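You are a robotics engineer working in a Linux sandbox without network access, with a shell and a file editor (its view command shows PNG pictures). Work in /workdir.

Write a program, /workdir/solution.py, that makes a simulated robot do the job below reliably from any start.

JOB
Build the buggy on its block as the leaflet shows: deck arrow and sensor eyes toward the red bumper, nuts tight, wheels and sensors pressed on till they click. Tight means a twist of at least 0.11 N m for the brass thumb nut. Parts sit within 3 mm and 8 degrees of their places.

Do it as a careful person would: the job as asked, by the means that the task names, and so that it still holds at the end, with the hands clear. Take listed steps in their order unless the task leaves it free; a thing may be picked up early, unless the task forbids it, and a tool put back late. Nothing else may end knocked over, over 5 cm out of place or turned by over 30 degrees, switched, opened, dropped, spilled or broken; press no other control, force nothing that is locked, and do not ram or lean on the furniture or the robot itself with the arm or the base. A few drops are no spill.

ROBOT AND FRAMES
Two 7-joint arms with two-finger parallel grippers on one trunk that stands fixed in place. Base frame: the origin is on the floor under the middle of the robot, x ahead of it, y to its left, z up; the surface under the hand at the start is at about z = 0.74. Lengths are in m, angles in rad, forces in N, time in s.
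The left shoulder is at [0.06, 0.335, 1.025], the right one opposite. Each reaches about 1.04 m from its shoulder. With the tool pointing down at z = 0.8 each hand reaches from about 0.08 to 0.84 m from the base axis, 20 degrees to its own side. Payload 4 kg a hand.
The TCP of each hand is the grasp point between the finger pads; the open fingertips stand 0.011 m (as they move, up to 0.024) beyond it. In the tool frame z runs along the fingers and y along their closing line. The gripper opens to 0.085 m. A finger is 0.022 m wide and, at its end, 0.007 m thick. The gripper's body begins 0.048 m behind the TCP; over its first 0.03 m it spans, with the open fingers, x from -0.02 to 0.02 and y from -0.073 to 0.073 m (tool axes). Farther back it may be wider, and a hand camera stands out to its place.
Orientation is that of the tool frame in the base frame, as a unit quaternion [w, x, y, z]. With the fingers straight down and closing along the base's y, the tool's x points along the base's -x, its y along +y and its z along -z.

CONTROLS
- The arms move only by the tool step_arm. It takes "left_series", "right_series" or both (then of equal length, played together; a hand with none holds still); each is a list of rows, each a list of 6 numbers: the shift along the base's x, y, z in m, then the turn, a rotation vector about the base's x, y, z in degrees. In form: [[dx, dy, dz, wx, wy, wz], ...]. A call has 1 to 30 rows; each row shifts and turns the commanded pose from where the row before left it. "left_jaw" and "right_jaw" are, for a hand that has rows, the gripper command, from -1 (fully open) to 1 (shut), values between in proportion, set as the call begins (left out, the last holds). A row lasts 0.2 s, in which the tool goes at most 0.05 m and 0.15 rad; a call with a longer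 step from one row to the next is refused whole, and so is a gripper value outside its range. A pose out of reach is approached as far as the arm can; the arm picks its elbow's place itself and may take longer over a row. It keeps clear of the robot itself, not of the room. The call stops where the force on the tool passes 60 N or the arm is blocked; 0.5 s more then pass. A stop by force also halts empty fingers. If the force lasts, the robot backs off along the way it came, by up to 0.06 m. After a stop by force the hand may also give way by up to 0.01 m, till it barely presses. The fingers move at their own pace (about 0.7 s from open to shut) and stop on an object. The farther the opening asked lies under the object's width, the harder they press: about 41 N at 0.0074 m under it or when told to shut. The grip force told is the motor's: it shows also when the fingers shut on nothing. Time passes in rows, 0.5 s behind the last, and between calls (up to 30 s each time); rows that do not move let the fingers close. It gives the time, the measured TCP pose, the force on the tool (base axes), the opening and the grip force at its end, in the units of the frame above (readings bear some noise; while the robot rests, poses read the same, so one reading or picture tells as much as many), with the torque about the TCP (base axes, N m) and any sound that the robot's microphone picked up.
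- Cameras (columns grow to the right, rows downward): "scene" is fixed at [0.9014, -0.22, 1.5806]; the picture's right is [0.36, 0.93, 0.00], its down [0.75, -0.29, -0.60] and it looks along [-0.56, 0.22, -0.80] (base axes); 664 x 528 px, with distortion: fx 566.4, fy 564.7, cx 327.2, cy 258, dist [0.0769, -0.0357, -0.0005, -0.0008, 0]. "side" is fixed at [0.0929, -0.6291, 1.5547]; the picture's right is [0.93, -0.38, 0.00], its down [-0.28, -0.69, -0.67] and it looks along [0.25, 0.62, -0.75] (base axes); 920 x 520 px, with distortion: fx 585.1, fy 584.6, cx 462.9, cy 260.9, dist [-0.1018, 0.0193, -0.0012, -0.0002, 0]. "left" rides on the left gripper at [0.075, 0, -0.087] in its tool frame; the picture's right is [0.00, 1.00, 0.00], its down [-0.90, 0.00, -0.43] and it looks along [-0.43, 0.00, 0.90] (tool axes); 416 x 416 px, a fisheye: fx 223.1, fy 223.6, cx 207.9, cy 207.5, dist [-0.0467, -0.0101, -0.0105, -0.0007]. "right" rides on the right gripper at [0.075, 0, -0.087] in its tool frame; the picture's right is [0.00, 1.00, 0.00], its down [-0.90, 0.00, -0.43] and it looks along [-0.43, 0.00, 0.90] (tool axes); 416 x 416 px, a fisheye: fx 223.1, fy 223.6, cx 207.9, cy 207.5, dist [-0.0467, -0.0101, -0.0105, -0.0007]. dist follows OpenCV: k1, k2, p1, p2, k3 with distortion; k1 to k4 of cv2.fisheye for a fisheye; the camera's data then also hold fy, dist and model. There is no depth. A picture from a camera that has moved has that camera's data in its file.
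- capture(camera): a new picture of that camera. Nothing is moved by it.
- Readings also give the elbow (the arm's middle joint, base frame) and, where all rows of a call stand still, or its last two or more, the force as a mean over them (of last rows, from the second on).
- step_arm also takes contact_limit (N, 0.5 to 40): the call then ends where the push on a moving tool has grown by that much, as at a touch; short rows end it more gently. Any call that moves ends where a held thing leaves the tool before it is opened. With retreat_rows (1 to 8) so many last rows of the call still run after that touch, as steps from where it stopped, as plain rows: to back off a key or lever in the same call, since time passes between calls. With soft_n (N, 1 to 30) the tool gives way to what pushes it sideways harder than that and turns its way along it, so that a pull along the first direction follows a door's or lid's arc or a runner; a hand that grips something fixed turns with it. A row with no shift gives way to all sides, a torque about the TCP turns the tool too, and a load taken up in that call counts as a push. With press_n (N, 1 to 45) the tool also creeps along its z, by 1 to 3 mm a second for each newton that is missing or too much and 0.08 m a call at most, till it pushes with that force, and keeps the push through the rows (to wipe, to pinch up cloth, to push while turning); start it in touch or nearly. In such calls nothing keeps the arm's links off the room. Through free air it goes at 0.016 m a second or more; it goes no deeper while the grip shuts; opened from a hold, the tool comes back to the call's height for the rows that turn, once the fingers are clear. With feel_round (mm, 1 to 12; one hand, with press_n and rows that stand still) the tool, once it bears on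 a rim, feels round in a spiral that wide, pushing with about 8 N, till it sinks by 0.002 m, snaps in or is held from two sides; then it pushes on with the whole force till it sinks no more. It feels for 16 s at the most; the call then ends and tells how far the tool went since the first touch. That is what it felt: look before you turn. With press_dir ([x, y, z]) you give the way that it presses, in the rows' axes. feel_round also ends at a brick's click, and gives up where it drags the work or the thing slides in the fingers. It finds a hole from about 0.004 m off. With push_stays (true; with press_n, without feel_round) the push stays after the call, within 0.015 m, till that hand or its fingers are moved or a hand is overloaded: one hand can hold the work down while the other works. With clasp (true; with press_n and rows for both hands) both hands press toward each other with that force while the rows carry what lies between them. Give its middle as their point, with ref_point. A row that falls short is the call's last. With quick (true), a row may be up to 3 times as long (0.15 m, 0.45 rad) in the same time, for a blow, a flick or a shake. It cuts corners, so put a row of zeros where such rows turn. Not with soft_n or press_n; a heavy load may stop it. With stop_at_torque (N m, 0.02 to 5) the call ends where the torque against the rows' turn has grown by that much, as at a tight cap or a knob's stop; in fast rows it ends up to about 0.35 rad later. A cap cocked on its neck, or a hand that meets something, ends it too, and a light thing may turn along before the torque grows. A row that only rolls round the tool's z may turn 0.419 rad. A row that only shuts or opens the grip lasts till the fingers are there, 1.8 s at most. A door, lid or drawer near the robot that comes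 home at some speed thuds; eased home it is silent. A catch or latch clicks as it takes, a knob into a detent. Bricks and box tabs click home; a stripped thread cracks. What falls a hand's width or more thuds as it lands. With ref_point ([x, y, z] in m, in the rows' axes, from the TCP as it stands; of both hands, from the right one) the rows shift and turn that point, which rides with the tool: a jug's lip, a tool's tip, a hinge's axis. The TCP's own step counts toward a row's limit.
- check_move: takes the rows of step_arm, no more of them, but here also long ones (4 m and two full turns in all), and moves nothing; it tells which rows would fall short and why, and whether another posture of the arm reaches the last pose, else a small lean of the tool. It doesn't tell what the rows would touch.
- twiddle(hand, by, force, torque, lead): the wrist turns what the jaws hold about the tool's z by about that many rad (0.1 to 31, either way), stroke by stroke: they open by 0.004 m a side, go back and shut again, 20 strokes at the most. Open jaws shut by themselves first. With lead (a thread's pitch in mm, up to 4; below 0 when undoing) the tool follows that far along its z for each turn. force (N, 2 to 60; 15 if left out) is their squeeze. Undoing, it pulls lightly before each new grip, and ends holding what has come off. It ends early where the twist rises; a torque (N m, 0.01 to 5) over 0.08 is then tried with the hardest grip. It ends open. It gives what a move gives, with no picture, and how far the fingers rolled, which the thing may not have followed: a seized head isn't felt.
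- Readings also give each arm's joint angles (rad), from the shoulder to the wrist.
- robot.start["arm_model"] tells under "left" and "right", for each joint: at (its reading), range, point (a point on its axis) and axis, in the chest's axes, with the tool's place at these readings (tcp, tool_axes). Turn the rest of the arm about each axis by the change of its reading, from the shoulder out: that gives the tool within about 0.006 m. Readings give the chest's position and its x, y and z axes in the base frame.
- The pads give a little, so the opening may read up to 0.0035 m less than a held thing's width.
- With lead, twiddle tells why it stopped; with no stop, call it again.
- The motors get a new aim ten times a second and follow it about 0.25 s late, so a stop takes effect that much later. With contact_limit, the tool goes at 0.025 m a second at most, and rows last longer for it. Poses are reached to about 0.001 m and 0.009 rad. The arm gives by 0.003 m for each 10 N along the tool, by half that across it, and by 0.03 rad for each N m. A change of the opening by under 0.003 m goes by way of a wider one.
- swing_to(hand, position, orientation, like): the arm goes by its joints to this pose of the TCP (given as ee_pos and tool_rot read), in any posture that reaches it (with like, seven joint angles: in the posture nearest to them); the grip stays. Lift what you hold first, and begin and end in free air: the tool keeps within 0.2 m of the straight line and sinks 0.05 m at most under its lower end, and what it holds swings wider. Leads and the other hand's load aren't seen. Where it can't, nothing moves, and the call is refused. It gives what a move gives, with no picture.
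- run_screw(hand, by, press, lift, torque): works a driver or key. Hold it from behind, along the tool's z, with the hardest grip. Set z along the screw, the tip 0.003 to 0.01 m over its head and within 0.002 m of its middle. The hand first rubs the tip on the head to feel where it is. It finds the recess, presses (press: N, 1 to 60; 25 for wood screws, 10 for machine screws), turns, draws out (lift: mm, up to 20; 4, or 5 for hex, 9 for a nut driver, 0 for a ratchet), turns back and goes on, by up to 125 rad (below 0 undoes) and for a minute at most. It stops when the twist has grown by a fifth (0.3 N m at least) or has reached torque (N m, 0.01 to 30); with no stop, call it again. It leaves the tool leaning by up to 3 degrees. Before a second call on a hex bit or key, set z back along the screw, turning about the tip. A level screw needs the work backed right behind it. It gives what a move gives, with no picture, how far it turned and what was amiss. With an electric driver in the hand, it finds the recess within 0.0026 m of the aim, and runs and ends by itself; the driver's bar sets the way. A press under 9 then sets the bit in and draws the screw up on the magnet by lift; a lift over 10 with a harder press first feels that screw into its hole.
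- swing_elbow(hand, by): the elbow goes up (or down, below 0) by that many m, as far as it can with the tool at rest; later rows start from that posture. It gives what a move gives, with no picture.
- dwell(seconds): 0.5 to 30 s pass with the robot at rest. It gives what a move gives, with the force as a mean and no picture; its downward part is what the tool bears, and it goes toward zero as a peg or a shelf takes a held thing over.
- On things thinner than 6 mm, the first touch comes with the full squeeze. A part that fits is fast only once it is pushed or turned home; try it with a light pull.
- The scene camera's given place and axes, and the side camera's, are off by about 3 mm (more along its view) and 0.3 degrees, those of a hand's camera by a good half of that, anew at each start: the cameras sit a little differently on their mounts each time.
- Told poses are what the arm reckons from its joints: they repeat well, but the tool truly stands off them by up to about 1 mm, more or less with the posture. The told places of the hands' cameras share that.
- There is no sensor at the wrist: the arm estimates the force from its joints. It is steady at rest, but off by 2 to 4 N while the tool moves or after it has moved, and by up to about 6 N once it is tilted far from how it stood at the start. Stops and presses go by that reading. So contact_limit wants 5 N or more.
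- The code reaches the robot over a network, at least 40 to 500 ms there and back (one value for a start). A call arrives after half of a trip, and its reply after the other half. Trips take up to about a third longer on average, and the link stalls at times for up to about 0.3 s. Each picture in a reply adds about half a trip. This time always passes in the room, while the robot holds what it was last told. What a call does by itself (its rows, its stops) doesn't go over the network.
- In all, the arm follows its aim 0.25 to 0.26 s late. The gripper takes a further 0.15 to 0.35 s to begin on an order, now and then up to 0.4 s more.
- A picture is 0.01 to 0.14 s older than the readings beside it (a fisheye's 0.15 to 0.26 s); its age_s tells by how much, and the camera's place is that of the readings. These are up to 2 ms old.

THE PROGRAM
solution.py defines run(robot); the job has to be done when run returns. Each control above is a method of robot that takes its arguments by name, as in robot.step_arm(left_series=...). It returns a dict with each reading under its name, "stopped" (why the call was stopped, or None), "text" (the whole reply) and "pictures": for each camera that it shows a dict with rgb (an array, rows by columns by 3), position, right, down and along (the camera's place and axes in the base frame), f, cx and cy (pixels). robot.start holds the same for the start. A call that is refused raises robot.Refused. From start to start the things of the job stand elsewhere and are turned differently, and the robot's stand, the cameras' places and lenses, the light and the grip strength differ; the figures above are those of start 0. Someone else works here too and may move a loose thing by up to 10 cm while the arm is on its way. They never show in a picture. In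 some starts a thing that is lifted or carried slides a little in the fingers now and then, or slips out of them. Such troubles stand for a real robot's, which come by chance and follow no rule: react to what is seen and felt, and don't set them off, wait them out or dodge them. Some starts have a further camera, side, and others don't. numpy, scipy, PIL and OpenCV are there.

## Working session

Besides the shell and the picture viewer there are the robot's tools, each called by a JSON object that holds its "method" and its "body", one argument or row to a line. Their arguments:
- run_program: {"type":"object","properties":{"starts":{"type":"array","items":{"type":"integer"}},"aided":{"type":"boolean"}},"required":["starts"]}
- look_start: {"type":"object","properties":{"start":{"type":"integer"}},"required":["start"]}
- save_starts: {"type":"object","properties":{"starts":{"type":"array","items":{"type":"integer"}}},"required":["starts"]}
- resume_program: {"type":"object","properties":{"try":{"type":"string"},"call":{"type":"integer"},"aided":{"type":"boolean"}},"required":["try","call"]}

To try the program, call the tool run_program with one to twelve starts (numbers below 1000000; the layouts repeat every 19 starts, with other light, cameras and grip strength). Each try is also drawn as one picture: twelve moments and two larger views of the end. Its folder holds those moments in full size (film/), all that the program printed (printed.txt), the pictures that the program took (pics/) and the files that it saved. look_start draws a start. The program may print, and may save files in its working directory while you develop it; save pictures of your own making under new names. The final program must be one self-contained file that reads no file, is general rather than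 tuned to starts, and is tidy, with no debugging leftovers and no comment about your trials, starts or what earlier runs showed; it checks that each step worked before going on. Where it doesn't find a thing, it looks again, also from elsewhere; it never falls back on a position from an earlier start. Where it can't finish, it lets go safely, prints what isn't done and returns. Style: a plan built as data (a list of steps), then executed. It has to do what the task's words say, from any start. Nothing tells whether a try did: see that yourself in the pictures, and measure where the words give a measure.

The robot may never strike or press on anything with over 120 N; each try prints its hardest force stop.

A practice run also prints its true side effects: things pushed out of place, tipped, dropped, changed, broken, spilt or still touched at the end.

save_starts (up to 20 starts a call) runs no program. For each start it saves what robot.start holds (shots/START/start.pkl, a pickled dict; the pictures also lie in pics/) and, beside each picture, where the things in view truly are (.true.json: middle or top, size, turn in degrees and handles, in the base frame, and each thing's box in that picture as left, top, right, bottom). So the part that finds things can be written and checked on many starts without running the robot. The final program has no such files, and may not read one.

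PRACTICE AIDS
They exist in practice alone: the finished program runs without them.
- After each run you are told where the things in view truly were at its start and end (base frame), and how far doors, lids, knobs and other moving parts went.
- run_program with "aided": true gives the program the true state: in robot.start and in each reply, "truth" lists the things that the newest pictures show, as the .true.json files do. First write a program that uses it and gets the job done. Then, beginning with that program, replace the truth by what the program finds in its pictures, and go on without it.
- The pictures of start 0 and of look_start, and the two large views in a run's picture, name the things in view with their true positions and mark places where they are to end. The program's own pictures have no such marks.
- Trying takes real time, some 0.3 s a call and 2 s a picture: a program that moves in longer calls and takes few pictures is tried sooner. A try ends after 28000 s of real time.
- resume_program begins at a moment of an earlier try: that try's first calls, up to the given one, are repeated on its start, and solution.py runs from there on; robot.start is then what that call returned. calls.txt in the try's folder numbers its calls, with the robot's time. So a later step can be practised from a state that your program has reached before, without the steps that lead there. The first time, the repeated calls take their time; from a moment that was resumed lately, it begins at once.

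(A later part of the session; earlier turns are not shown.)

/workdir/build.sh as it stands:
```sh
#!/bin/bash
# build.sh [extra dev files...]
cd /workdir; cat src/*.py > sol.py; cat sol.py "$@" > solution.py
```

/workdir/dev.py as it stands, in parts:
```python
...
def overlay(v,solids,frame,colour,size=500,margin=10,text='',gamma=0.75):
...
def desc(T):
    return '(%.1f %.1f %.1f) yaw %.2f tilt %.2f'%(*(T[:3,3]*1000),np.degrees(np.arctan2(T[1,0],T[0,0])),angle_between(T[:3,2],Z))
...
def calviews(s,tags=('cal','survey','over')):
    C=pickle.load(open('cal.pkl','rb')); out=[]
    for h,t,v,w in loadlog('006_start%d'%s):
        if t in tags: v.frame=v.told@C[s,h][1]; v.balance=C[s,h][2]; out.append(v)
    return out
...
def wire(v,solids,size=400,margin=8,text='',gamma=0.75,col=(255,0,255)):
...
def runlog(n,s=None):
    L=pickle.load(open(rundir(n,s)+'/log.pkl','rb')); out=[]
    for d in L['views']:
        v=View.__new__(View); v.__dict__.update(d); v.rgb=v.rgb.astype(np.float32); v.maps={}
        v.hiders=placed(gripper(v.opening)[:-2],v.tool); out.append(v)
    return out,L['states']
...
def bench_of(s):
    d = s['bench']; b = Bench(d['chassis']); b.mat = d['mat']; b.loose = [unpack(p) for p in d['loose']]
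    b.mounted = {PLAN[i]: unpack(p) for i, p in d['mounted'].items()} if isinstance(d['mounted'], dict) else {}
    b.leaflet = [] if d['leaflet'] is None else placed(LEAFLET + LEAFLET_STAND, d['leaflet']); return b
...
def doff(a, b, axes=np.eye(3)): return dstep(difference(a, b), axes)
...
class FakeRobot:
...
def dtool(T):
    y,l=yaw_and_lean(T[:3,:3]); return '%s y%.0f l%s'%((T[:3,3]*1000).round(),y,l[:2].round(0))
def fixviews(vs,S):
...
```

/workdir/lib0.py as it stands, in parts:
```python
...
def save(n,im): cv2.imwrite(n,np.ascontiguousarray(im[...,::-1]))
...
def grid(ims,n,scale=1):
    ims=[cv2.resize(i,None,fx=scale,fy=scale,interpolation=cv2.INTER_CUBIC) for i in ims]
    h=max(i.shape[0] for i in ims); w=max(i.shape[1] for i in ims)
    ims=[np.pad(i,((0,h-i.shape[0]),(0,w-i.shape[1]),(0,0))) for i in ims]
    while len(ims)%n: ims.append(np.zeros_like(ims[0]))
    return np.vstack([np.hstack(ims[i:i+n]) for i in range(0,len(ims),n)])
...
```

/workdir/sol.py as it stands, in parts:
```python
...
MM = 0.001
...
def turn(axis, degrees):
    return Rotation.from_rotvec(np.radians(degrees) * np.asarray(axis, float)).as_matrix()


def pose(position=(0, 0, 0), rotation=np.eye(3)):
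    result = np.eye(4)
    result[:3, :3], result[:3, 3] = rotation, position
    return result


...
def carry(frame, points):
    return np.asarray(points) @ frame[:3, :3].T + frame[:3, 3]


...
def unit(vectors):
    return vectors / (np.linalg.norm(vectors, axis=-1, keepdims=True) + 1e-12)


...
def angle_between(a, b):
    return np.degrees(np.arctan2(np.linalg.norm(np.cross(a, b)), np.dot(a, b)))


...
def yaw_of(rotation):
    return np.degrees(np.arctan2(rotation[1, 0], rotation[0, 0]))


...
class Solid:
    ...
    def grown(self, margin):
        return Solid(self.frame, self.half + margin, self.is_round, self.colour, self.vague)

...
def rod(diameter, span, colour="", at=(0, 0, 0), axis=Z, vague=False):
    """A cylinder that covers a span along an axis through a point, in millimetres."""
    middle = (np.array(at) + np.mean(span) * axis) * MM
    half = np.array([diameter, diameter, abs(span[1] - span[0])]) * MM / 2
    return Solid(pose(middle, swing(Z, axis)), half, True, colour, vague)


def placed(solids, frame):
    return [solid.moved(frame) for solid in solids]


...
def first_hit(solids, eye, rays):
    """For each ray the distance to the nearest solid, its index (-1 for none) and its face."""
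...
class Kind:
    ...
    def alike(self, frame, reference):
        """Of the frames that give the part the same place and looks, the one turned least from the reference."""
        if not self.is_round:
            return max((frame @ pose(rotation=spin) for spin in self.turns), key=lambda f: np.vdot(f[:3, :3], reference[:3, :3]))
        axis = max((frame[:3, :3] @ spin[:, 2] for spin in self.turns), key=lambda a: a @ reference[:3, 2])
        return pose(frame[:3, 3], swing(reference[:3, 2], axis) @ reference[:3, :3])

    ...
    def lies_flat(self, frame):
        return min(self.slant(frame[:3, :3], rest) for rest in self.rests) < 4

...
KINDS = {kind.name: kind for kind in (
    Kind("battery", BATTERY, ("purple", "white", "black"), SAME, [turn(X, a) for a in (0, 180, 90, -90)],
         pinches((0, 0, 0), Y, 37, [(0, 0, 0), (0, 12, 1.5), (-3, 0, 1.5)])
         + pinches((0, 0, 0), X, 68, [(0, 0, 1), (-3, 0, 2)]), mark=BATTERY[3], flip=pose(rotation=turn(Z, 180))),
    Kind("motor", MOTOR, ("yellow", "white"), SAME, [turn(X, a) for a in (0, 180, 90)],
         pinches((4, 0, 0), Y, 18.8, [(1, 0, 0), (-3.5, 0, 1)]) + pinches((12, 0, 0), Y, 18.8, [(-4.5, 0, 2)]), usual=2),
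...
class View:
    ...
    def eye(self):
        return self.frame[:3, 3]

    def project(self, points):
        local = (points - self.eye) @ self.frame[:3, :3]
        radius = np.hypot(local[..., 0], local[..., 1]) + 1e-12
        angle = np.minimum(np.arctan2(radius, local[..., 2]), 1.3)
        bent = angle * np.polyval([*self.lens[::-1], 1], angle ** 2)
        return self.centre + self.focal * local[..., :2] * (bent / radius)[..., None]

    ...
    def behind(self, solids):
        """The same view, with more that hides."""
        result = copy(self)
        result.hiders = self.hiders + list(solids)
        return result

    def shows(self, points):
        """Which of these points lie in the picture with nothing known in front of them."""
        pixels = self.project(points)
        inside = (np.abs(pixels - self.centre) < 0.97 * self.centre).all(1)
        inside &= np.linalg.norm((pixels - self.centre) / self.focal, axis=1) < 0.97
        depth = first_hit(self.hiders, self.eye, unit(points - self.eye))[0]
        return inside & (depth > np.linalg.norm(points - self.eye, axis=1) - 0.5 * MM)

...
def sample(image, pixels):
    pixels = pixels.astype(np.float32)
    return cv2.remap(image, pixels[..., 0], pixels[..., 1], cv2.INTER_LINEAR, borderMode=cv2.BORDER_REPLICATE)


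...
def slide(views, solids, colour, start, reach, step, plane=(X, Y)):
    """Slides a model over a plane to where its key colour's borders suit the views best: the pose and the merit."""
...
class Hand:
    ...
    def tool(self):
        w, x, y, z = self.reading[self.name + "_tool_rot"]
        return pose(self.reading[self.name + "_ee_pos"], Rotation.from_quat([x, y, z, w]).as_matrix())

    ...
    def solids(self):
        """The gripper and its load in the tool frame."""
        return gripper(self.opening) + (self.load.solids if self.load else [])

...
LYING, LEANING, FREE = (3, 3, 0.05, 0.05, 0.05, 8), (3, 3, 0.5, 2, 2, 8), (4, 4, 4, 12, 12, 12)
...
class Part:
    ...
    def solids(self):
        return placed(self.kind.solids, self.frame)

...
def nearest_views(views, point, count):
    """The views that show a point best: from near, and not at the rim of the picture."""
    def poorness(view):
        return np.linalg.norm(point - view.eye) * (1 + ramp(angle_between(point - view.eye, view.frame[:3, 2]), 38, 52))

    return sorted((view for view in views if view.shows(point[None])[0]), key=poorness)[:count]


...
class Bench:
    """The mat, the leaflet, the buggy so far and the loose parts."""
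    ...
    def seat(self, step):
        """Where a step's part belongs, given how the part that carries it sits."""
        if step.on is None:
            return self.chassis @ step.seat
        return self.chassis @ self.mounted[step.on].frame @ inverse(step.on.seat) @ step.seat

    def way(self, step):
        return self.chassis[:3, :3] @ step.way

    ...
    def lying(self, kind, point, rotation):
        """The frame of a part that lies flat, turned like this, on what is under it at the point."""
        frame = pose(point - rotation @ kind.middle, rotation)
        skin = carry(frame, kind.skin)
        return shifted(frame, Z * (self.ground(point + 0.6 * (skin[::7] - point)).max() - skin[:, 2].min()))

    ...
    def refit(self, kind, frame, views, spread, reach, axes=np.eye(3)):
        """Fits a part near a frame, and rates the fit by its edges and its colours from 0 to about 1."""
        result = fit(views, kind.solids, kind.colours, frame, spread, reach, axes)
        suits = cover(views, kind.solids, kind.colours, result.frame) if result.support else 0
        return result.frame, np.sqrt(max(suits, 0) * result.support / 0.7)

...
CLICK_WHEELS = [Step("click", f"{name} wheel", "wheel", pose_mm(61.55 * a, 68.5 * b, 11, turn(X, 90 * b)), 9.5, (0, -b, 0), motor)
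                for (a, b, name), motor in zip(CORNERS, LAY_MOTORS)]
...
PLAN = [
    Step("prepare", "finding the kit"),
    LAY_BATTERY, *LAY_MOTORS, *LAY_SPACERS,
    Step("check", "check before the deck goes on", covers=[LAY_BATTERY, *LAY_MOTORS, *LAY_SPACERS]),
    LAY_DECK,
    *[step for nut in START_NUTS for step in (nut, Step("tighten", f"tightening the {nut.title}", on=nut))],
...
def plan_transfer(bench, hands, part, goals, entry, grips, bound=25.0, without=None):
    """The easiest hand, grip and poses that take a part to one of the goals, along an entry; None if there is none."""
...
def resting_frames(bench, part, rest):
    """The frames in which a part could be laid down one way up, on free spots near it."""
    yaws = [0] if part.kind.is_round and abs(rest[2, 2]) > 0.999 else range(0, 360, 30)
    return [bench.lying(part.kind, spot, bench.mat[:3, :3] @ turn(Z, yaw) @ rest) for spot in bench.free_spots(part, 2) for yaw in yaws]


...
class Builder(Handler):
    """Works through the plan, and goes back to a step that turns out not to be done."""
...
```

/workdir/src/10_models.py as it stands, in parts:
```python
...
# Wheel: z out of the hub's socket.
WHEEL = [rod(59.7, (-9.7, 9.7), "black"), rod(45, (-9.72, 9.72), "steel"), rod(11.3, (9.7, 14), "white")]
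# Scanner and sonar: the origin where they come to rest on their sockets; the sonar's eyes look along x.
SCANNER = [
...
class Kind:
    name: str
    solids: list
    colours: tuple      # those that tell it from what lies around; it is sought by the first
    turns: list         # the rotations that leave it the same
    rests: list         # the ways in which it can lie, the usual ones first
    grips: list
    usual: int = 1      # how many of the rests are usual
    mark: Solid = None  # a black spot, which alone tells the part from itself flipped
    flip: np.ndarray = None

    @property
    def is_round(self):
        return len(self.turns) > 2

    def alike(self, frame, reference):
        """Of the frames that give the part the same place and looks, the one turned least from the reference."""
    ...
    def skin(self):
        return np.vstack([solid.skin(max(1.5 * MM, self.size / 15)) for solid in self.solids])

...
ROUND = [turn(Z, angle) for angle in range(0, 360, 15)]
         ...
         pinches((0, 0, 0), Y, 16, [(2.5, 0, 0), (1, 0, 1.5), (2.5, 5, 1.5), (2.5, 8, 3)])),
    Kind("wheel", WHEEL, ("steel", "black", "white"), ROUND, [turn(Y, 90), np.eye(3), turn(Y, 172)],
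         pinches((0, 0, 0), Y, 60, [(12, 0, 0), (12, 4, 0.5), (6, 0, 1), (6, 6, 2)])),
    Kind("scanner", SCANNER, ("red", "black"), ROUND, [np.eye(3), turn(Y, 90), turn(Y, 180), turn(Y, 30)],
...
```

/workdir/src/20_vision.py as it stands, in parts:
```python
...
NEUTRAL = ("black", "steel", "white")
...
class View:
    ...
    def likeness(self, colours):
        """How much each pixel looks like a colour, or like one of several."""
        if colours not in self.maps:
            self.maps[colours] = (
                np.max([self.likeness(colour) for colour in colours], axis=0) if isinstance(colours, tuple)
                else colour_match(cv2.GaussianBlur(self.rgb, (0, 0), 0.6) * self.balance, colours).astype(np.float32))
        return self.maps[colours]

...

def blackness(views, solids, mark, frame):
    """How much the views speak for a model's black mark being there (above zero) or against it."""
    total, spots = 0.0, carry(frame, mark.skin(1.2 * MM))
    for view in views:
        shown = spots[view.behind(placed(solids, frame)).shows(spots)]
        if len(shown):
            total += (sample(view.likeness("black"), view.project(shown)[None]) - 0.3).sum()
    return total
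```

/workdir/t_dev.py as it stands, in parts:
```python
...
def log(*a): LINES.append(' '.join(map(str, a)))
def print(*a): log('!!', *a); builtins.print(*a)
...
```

View /workdir/runs/013_start0/film.png

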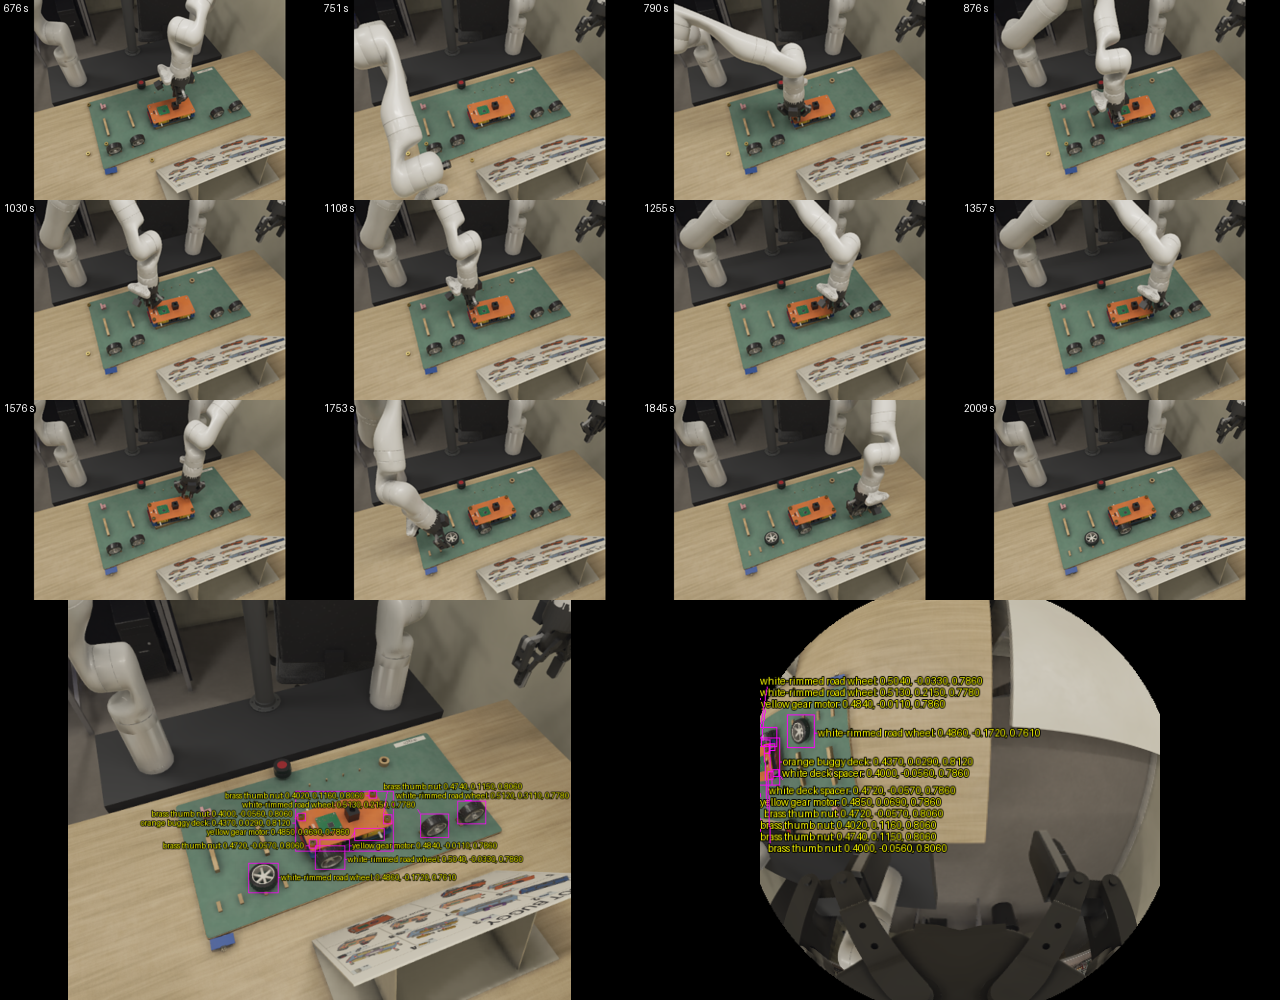

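```bash
cd /workdir && cat > f2.py <<'E'
from dev import *
import time
vs,S=runlog(13)
ims=[]
k=KINDS['wheel']
for i in (29,34,37,45,47):
    v=vs[i]; b=bench_of(v.state); 
    planned=[p for p in bench_of(vs[i-1].state).loose if p.kind is k]
    planned=min(planned,key=lambda p:np.linalg.norm(p.middle-v.tool[:3,3])).frame if i!=34 else pose((.5097,-.1533,.7777),turn(Z,178.7)@turn(Y,90))
    views=[v.behind(b.solids())]
    for st in (planned,slide(views,k.solids,k.colours,planned,6,1)[0]):
        f,r=b.refit(k,st,views,LYING,4); print(i,doff(st,planned),'->',doff(k.alike(f,planned),planned),round(r,2))
        ims.append(overlay(views[0],k.solids,f,k.colours,300))
save('v/a.png',grid(ims,4))
b=bench_of(S['end']); B=Builder(FakeRobot(),PLAN); B.bench=b
flat=[p for p in b.loose if p.kind is k and abs(p.frame[2,2])>.9][0]; print(desc(flat.frame),k.lies_flat(flat.frame))
for R in (flat.frame[:3,:3],np.eye(3),turn(Y,90)):
  part=Part(k,b.lying(k,flat.middle,R)); b.loose.remove(flat); b.loose.append(part)
  for step in CLICK_WHEELS[1:]:
    for h in B.hands:
        t=time.time(); tr=plan_transfer(b,[h],part,[b.seat(step)],b.way(step)*.02,k.grips)
        print(step.title,h.name,tr and (round(tr.cost,1),tr.grip.cost,dtool(tr.pick),dtool(tr.place)),round(time.time()-t,1))
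  for rest in k.rests:
    t=time.time(); tr=plan_transfer(b,B.hands,part,resting_frames(b,part,rest),-.02*Z,k.grips); print(' aside',tr and (tr.hand.name,round(tr.cost,1),tr.grip.cost,dtool(tr.pick),dtool(tr.place)),round(time.time()-t,1))
  flat=part
E
python f2.py
```

```text
29 [0. 0. 0.] mm [0. 0. 0.] deg -> [-1.  0.  0.] mm [-0.   0.   0.8] deg 0.6
29 [ 2. -5.  0.] mm [0. 0. 0.] deg -> [ 4.3 -4.8 -0. ] mm [-0.  -0.   8.3] deg 0.46
34 [0. 0. 0.] mm [0. 0. 0.] deg -> [ 0.4  0.1 -0. ] mm [-0. -0.  0.] deg 0.52
34 [1. 1. 0.] mm [0. 0. 0.] deg -> [ 0.4  0.1 -0. ] mm [-0. -0.  0.] deg 0.52
37 [0. 0. 0.] mm [0. 0. 0.] deg -> [ 0.6  1.2 -0. ] mm [ 0.   0.  -0.6] deg 0.63
37 [-1. -3.  0.] mm [0. 0. 0.] deg -> [ 0.6  1.2 -0. ] mm [ 0.   0.  -0.6] deg 0.63
45 [0. 0. 0.] mm [0. 0. 0.] deg -> [ 1.  -0.2 -0. ] mm [ 0.   0.  -0.1] deg 0.65
45 [ 1. -1.  0.] mm [0. 0. 0.] deg -> [ 1.  -0.2 -0. ] mm [ 0.   0.  -0.1] deg 0.65
47 [0. 0. 0.] mm [0. 0. 0.] deg -> [ 0.2  0.3 -0. ] mm [-0.  -0.   0.1] deg 0.67
47 [1. 0. 0.] mm [0. 0. 0.] deg -> [ 0.2  0.3 -0. ] mm [-0.  -0.   0.1] deg 0.67
(486.1 -171.2 762.0) yaw -90.17 tilt 174.22 True
front right wheel right (np.float64(7.2), 1.0, '[ 491. -177.  772.] y136 l[30. 27.]', '[360. -28. 794.] y-167 l[-23. -47.]') 4.8
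front right wheel left (np.float64(7.7), 2.0, '[ 487. -167.  776.] y-122 l[-40.  18.]', '[356. -34. 790.] y167 l[ 23. -47.]') 6.9
rear left wheel right (np.float64(18.6), 1.0, '[ 493. -179.  770.] y-44 l[40. 38.]', '[512.  88. 796.] y-176 l[14. 30.]') 3.8
rear left wheel left None 4.7
rear right wheel right (np.float64(6.7), 1.0, '[ 491. -177.  772.] y136 l[30. 27.]', '[360.  93. 794.] y-174 l[-12. -45.]') 4.9
rear right wheel left (np.float64(8.2), 2.0, '[ 487. -167.  776.] y58 l[-40.  18.]', '[356.  90. 790.] y-6 l[ 12. -45.]') 6.9
 aside ('left', np.float64(6.8), 2.0, '[ 487. -167.  776.] y-122 l[-40.  18.]', '[ 447. -352.  774.] y150 l[-22. -39.]') 12.0
 aside None 0.1
 aside ('right', np.float64(1.2), 1.0, '[ 485. -171.  775.] y-150 l[-2. -5.]', '[ 461. -362.  767.] y165 l[7. 4.]') 26.0
front right wheel right None 12.0
front right wheel left None 10.7
rear left wheel right None 12.3
rear left wheel left None 11.9
rear right wheel right None 7.2
rear right wheel left None 11.8
 aside ('left', np.float64(6.9), 2.0, '[ 482. -173.  771.] y15 l[ 12. -43.]', '[ 450. -354.  774.] y150 l[-22. -39.]') 16.4
 aside ('right', np.float64(1.1), 1.0, '[ 486. -171.  770.] y-165 l[0. 0.]', '[ 460. -360.  762.] y-180 l[-0.  0.]') 3.8
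 aside None 0.2
front right wheel right (np.float64(0.1), 0.0, '[ 484. -171.  784.] y180 l[0. 0.]', '[369. -32. 792.] y180 l[ 0. -0.]') 0.2
front right wheel left (np.float64(0.4), 0.0, '[ 484. -170.  784.] y180 l[-15.   0.]', '[369. -32. 792.] y180 l[ 0. -0.]') 0.2
rear left wheel right (np.float64(1.7), 0.0, '[ 482. -170.  784.] y2 l[-15. -15.]', '[508.  89. 792.] y-178 l[15. 15.]') 0.9
rear left wheel left (np.float64(1.5), 0.0, '[ 482. -171.  784.] y0 l[  0. -15.]', '[508.  89. 792.] y-178 l[15. 15.]') 0.4
rear right wheel right (np.float64(0.1), 0.0, '[ 484. -171.  784.] y180 l[0. 0.]', '[369.  91. 792.] y180 l[ 0. -0.]') 0.2
rear right wheel left (np.float64(0.3), 0.0, '[ 484. -170.  784.] y180 l[-15.   0.]', '[369.  91. 792.] y180 l[ 0. -0.]') 0.2
 aside ('right', np.float64(0.1), 0.0, '[ 484. -171.  784.] y180 l[0. 0.]', '[ 458. -360.  776.] y-180 l[-0.  0.]') 0.2
 aside ('right', np.float64(12.0), 2.0, '[ 496. -171.  786.] y180 l[-0. 30.]', '[ 464. -353.  761.] y60 l[-52.  30.]') 4.4
 aside ('left', np.float64(4.9), 0.5, '[ 477. -171.  781.] y-180 l[ -0. -30.]', '[ 298. -179.  770.] y-30 l[-26. -45.]') 8.4
```

View /workdir/v/a.png

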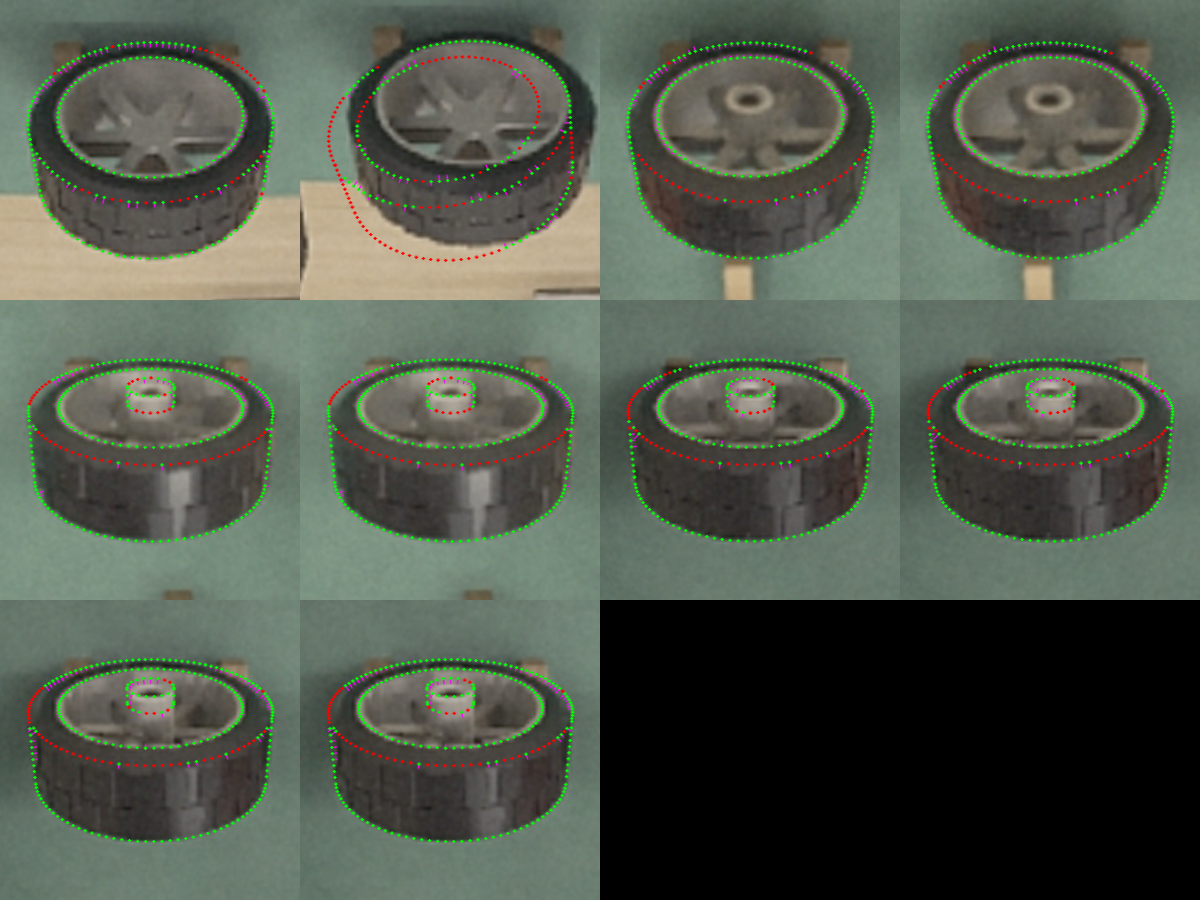

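```bash
cd /workdir && python - <<'E'
s=open('src/10_models.py').read()
s=s.replace('''WHEEL = [rod(59.7, (-9.7, 9.7), "black"), rod(45, (-9.72, 9.72), "steel"), rod(11.3, (9.7, 14), "white")]''','''WHEEL = [rod(59.7, (-9.7, 9.7), "black"), rod(45, (-9.72, 9.72), "steel"),
         rod(11.3, (9.7, 14), "white"), rod(5.4, (14, 14.02), "bore")]''')
open('src/10_models.py','w').write(s)
E
./build.sh; cat > f3.py <<'E'
from dev import *
k=KINDS['wheel']; FL=pose(rotation=turn(Y,180))
def ring(views,frame):
    "light ring round a dark bore"
    tot=[]
    a=np.linspace(0,2*np.pi,12,endpoint=False); c=np.stack([np.cos(a),np.sin(a),0*a],1)
    for v in views:
        best=None
        if v.behind(placed(k.solids,frame)).shows(carry(frame,[[0,0,.0141]]))[0]:
            L=np.log(v.rgb.mean(2)+6).astype(np.float32)
            sh=np.array([[x,y,0] for x in np.arange(-2,2.1,.5) for y in np.arange(-2,2.1,.5)])[:,None]*MM
            o=sample(L,v.project(carry(frame,c*.0042+[0,0,.014]+sh))); i=sample(L,v.project(carry(frame,c*.0013+[0,0,.014]+sh)))
            best=round(float((np.percentile(o,25,axis=1)-i.mean(1)).max()),2)
        tot.append(best)
    return tot
def both(b,f,views,tag):
    out=[]
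    for g in (f,f@FL):
        g,r=b.refit(k,g,views,LYING,4); out.append((round(r,2),ring(views,g)))
    print(tag,out)
C=pickle.load(open('cal.pkl','rb'))
for s in (2,4,5):
    vs=calviews(s,('survey',)); T=C[s,'right'][0]; b=Bench(pose([*T[:2,3],0.775],turn(Z,yaw_of(T))))
    for x in (-281,-186,184,279):
        f=b.lying(k,carry(b.mat,[x*MM,.116,.03]),turn(Y,90)); views=nearest_views([v.behind(b.solids()) for v in vs],f[:3,3]+.015*Z,3)
        both(b,f,views,(s,x))
vs,S=runlog(13)
for i,p in ((29,(.509,-.1538)),(34,(.510,-.1533)),(37,(.5106,-.2476)),(45,(.5107,.2164)),(31,(.510,-.1533)),(32,(.510,-.1533)),(33,(.510,-.1533))):
    b=bench_of(vs[i].state); b.loose=[]
    both(b,pose((*p,.7778),turn(Y,90)),[vs[i].behind(b.solids())],i)
b=bench_of(S['end']); flat=[p for p in b.loose if p.kind is k and abs(p.frame[2,2])>.9][0]; b.loose=[]
both(b,flat.frame,vs[42:45],'flat'); both(b,flat.frame,vs[39:42],'flat far')
E
python f3.py
```

```text
(2, -281) [(np.float64(0.69), [None, None, None]), (np.float64(0.6), [None, None, 0.02])]
(2, -186) [(np.float64(0.67), [None, None, None]), (np.float64(0.56), [None, None, 0.03])]
(2, 184) [(np.float64(0.62), [None, -0.08, None]), (np.float64(0.57), [None, None, -0.07])]
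(2, 279) [(np.float64(0.76), [None, -0.0, None]), (np.float64(0.7), [None, None, 0.07])]
(4, -281) [(np.float64(0.67), [None, None, None]), (np.float64(0.58), [None, None, -0.05])]
(4, -186) [(np.float64(0.69), [None, None, None]), (np.float64(0.58), [None, None, -0.03])]
(4, 184) [(np.float64(0.65), [None, None, None]), (np.float64(0.54), [None, None, -0.08])]
(4, 279) [(np.float64(0.7), [None, -0.04, None]), (np.float64(0.63), [None, None, 0.09])]
(5, -281) [(np.float64(0.71), [None, None]), (np.float64(0.6), [None, 0.0])]
(5, -186) [(np.float64(0.66), [None, None, None]), (np.float64(0.65), [None, None, 0.13])]
(5, 184) [(np.float64(0.66), [None, None, None]), (np.float64(0.6), [None, None, -0.0])]
(5, 279) [(np.float64(0.71), [None, 0.05, None]), (np.float64(0.63), [None, None, 0.1])]
29 [(np.float64(0.6), [None]), (np.float64(0.53), [0.05])]
34 [(np.float64(0.54), [0.95]), (np.float64(0.52), [None])]
37 [(np.float64(0.59), [0.38]), (np.float64(0.64), [None])]
45 [(np.float64(0.62), [0.13]), (np.float64(0.66), [None])]
31 [(np.float64(0.69), [None]), (np.float64(0.58), [-0.03])]
32 [(np.float64(0.64), [0.51]), (np.float64(0.65), [None])]
33 [(np.float64(0.64), [None]), (np.float64(0.54), [-0.08])]
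flat [(np.float64(0.66), [None, None, None]), (np.float64(0.65), [0.77, -0.01, 0.16])]
flat far [(np.float64(0.66), [None, None, None]), (np.float64(0.62), [0.56, 0.31, 0.2])]
```

```bash
cd /workdir && cat > f4.py <<'E'
from dev import *
k=KINDS['wheel']; FL=pose(rotation=turn(Y,180))
ims=[]
def bar(views,frame):
    tot=[]
    for v in views:
        best=None
        ray=unit(frame[:3,3]-v.eye); ax=frame[:3,2]; th=angle_between(-ray,ax)
        if 20<th<92 and v.shows(carry(frame,[[0,0,.0141]]))[0]:
            across=unit(np.cross(ray,ax)); L=np.log(v.rgb.mean(2)+6).astype(np.float32)
            us=np.arange(-11,11.1,.5); zs=np.linspace(-1.5,0,3)
            toward=np.cross(ax,across); toward*=np.sign(-toward@ray)
            P=frame[:3,3]+ax*(.012+zs[:,None,None]*MM)+us[None,:,None]*MM*across+toward*.005
            prof=sample(L,v.project(P)).mean(0)
            best=max(prof[np.abs(us-c)<4.1].mean()-max(prof[(s*(us-c)>6.5)&(s*(us-c)<9.1)].mean() for s in(1,-1)) for c in(-1,0,1))
            best=(round(th),round(float(np.linalg.norm(frame[:3,3]-v.eye)*100)),round(float(best),2))
        tot.append(best)
    return [t for t in tot if t]
def both(b,f,views,tag):
    f=b.refit(k,f,views,LYING,4)[0]
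    print(tag,'true',bar(views,f),'flipped',bar(views,f@FL))
    if not isinstance(tag,tuple):
        for v in views: ims.append(wire(v,placed(k.solids[2:],f)+placed(k.solids[2:],f@FL),200,45,tag))
C=pickle.load(open('cal.pkl','rb'))
for s in (2,4,5):
    vs=calviews(s,('survey',)); T=C[s,'right'][0]; b=Bench(pose([*T[:2,3],0.775],turn(Z,yaw_of(T))))
    for x in (-281,-186,184,279):
        f=b.lying(k,carry(b.mat,[x*MM,.116,.03]),turn(Y,90)); views=nearest_views([v.behind(b.solids()) for v in vs],f[:3,3]+.015*Z,3)
        both(b,f,views,(s,x))
vs,S=runlog(13)
for i,p in ((29,(.509,-.1538)),(34,(.510,-.1533)),(37,(.5106,-.2476)),(45,(.5107,.2164)),(47,(.5107,.2164)),(31,(.510,-.1533)),(32,(.510,-.1533)),(33,(.510,-.1533))):
    b=bench_of(vs[i].state); b.loose=[]
    both(b,pose((*p,.7778),turn(Y,90)),[vs[i].behind(b.solids())],i)
b=bench_of(S['end']); flat=[p for p in b.loose if p.kind is k and abs(p.frame[2,2])>.9][0]; b.loose=[]
both(b,flat.frame,vs[42:45],'flat'); both(b,flat.frame,vs[39:42],'flat far')
vs,S=runlog(8); fixviews(vs,S['end'])
both(b,pose((.51,-.1538,.7778),turn(Y,90)),vs[10:15],'r8')
save('v/a.png',grid(ims,7))
E
python f4.py
```

```text
(2, -281) true [(89, 24, 0.34), (90, 38, 0.22)] flipped [(91, 24, 0.28), (90, 38, -0.21), (50, 32, 0.07)]
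(2, -186) true [(89, 24, 0.41), (89, 31, 0.25)] flipped [(91, 24, -0.16), (91, 31, -0.32), (56, 37, 0.04)]
(2, 184) true [(89, 24, 0.5), (88, 31, 0.21)] flipped [(91, 24, 0.16), (92, 31, -0.51), (57, 37, 0.11)]
(2, 279) true [(88, 25, 0.49), (88, 38, 0.16)] flipped [(92, 25, 0.29), (92, 38, -0.4), (51, 32, 0.01)]
(4, -281) true [(89, 25, 0.27), (90, 38, -0.06)] flipped [(91, 25, 0.23), (90, 38, -0.11), (50, 32, 0.12)]
(4, -186) true [(89, 24, 0.27), (89, 31, 0.22)] flipped [(91, 24, -0.13), (91, 31, -0.1), (57, 38, 0.01)]
(4, 184) true [(89, 24, 0.0), (89, 31, -0.0)] flipped [(91, 24, -0.0), (91, 31, -0.15), (57, 37, -0.04)]
(4, 279) true [(89, 25, 0.26), (89, 38, 0.2)] flipped [(91, 25, -0.04), (91, 38, -0.13), (51, 32, 0.11)]
(5, -281) true [(90, 26, 0.44)] flipped [(90, 26, 0.2), (50, 33, 0.12)]
(5, -186) true [(89, 24, 0.33), (90, 33, 0.23)] flipped [(91, 24, 0.05), (90, 33, -0.2), (49, 32, 0.22)]
(5, 184) true [(89, 25, 0.17), (89, 30, -0.09)] flipped [(91, 25, -0.1), (91, 30, -0.04), (55, 36, -0.04)]
(5, 279) true [(89, 25, 0.2), (89, 36, -0.15)] flipped [(91, 25, -0.01), (91, 36, -0.13), (50, 32, 0.24)]
29 true [] flipped [(48, 16, 0.06)]
34 true [(48, 16, 0.05)] flipped []
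37 true [(62, 16, 0.61)] flipped []
45 true [(62, 16, 0.7)] flipped []
47 true [(62, 16, 0.67)] flipped []
31 true [] flipped [(60, 23, 0.02)]
32 true [(51, 23, 0.72)] flipped []
33 true [] flipped [(83, 23, 0.06)]
flat true [] flipped [(43, 15, 0.08), (54, 16, 0.28), (50, 16, 1.02)]
flat far true [] flipped [(25, 21, 0.05), (49, 29, 0.77), (55, 37, 0.31)]
r8 true [] flipped []
```

View /workdir/v/a.png

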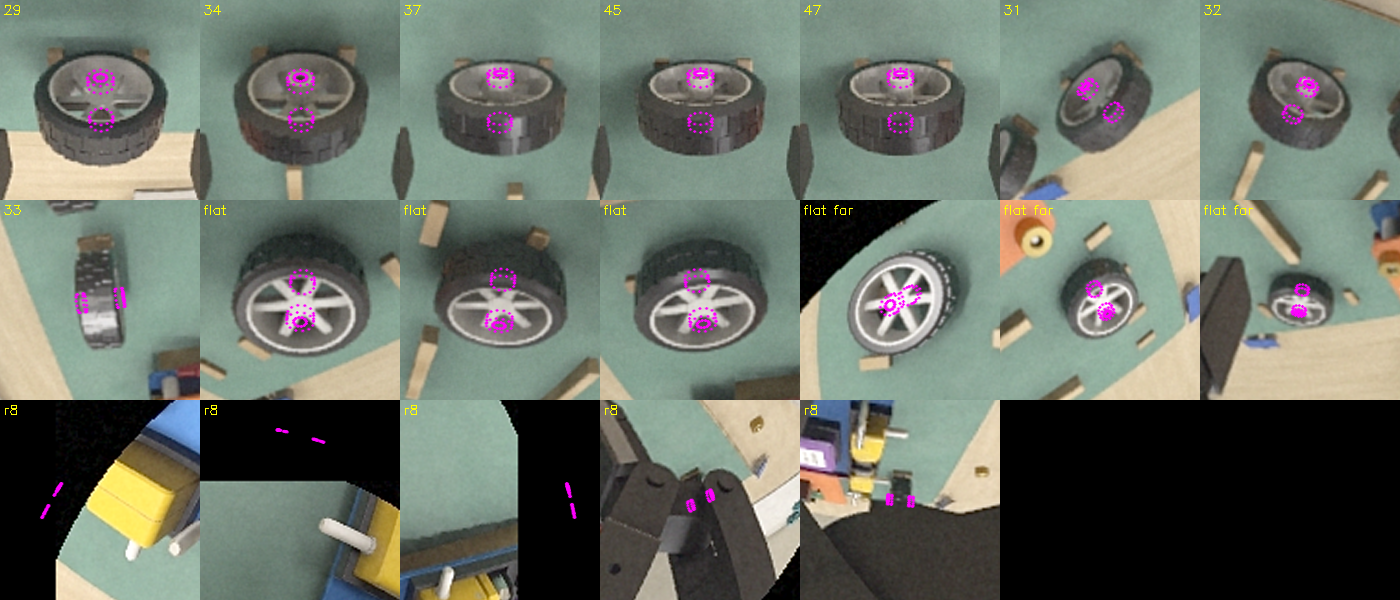

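```bash
cd /workdir && python - <<'E'
def sub(f,a,b,n=1):
    s=open(f).read(); assert s.count(a)>=1,(f,a); assert n!=1 or s.count(a)==1,(f,a,s.count(a)); open(f,'w').write(s.replace(a,b))
s=open('src/20_vision.py').read()
a=s.index('def blackness(')
s=s[:a]+'''def marking(views, solids, mark, frame):
    """How much the views speak for a model's grey or black mark being there (above zero) or against it."""
    total, spots = 0.0, carry(frame, mark.skin(1.2 * MM))
    alike = placed([solid for solid in solids if solid is not mark and solid.colour in NEUTRAL], frame)
    for view in views:
        shown = spots[view.behind(placed(solids, frame)).shows(spots)]
        shown = shown[first_hit([solid.grown(0.7 * MM) for solid in alike], view.eye, unit(shown - view.eye))[1] < 0]
        if len(shown):
            total += (sample(view.likeness(mark.colour), view.project(shown)[None]) - 0.3).sum()
    return total

'''
open('src/20_vision.py','w').write(s)
sub('src/10_models.py','''WHEEL = [rod(59.7, (-9.7, 9.7), "black"), rod(45, (-9.72, 9.72), "steel"),
         rod(11.3, (9.7, 14), "white"), rod(5.4, (14, 14.02), "bore")]''','''WHEEL = [rod(59.7, (-9.7, 9.7), "black"), rod(45, (-9.72, 9.72), "steel"), rod(11.3, (9.7, 14), "steel")]''')
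sub('src/10_models.py','("steel", "black", "white"), ROUND','("steel", "black"), ROUND')
sub('src/10_models.py','(6, 0, 1), (6, 6, 2)])),','(6, 0, 1), (6, 6, 2)]),\n         mark=WHEEL[2], flip=pose(rotation=turn(Y, 180))),')
sub('src/10_models.py','# a black spot, which','# a small solid, which')
open('ed.py','w').write('''def sub(f,a,b,n=1):
    f='src/'+[g for g in __import__('os').listdir('src') if g.startswith(f)][0] if f[0].isdigit() else f
    s=open(f).read(); assert s.count(a)>=1,(f,a); assert n!=1 or s.count(a)==1,(f,a,s.count(a)); open(f,'w').write(s.replace(a,b))
''')
sub('src/40_bench.py','blackness(','marking(')
E
./build.sh; cat > f5.py <<'E'
from dev import *
k=KINDS['wheel']
def both(b,f,views,tag,k=k,spread=LYING):
    f,r=b.refit(k,f,views,spread,4)
    print(tag,round(r,2),'true %.1f flipped %.1f'%(marking(views,k.solids,k.mark,f),marking(views,k.solids,k.mark,f@k.flip)))
C=pickle.load(open('cal.pkl','rb'))
for s in (2,4,5):
    vs=calviews(s,('survey',)); T=C[s,'right'][0]; b=Bench(pose([*T[:2,3],0.775],turn(Z,yaw_of(T))))
    for x in (-281,-186,184,279):
        f=b.lying(k,carry(b.mat,[x*MM,.116,.03]),turn(Y,90)); views=nearest_views([v.behind(b.solids()) for v in vs],f[:3,3]+.015*Z,3)
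        both(b,f,views,(s,x))
vs,S=runlog(13); b=bench_of(S['end'])
flat=[p for p in b.loose if p.kind is k and abs(p.frame[2,2])>.9][0]; b.loose=[]
both(b,pose((.510,-.1533,.7778),turn(Y,90)),vs[31:34],'near')
both(b,flat.frame,vs[42:45],'flat'); both(b,flat.frame,vs[39:42],'flat far')
both(b,pose((.5900,-.2844,.7461),turn(Z,171.2)@turn(Y,53.3)),vs[7:10],'sonar',KINDS['sonar'])
E
python f5.py
```

```text
(2, -281) 0.69 true 44.8 flipped -19.1
(2, -186) 0.67 true 29.4 flipped -4.3
(2, 184) 0.62 true 50.3 flipped 14.9
(2, 279) 0.76 true 58.7 flipped -7.3
(4, -281) 0.68 true 49.3 flipped -25.9
(4, -186) 0.69 true 33.5 flipped -19.7
(4, 184) 0.65 true 73.8 flipped -23.2
(4, 279) 0.7 true 72.9 flipped -18.4
(5, -281) 0.7 true 29.9 flipped -1.0
(5, -186) 0.66 true 39.2 flipped -9.0
(5, 184) 0.67 true 62.2 flipped -19.9
(5, 279) 0.71 true 68.5 flipped -22.9
near 0.65 true 0.0 flipped -31.6
flat 0.66 true 0.0 flipped 0.0
flat far 0.66 true 0.0 flipped 0.0
sonar 0.59 true 11.2 flipped -19.2
```

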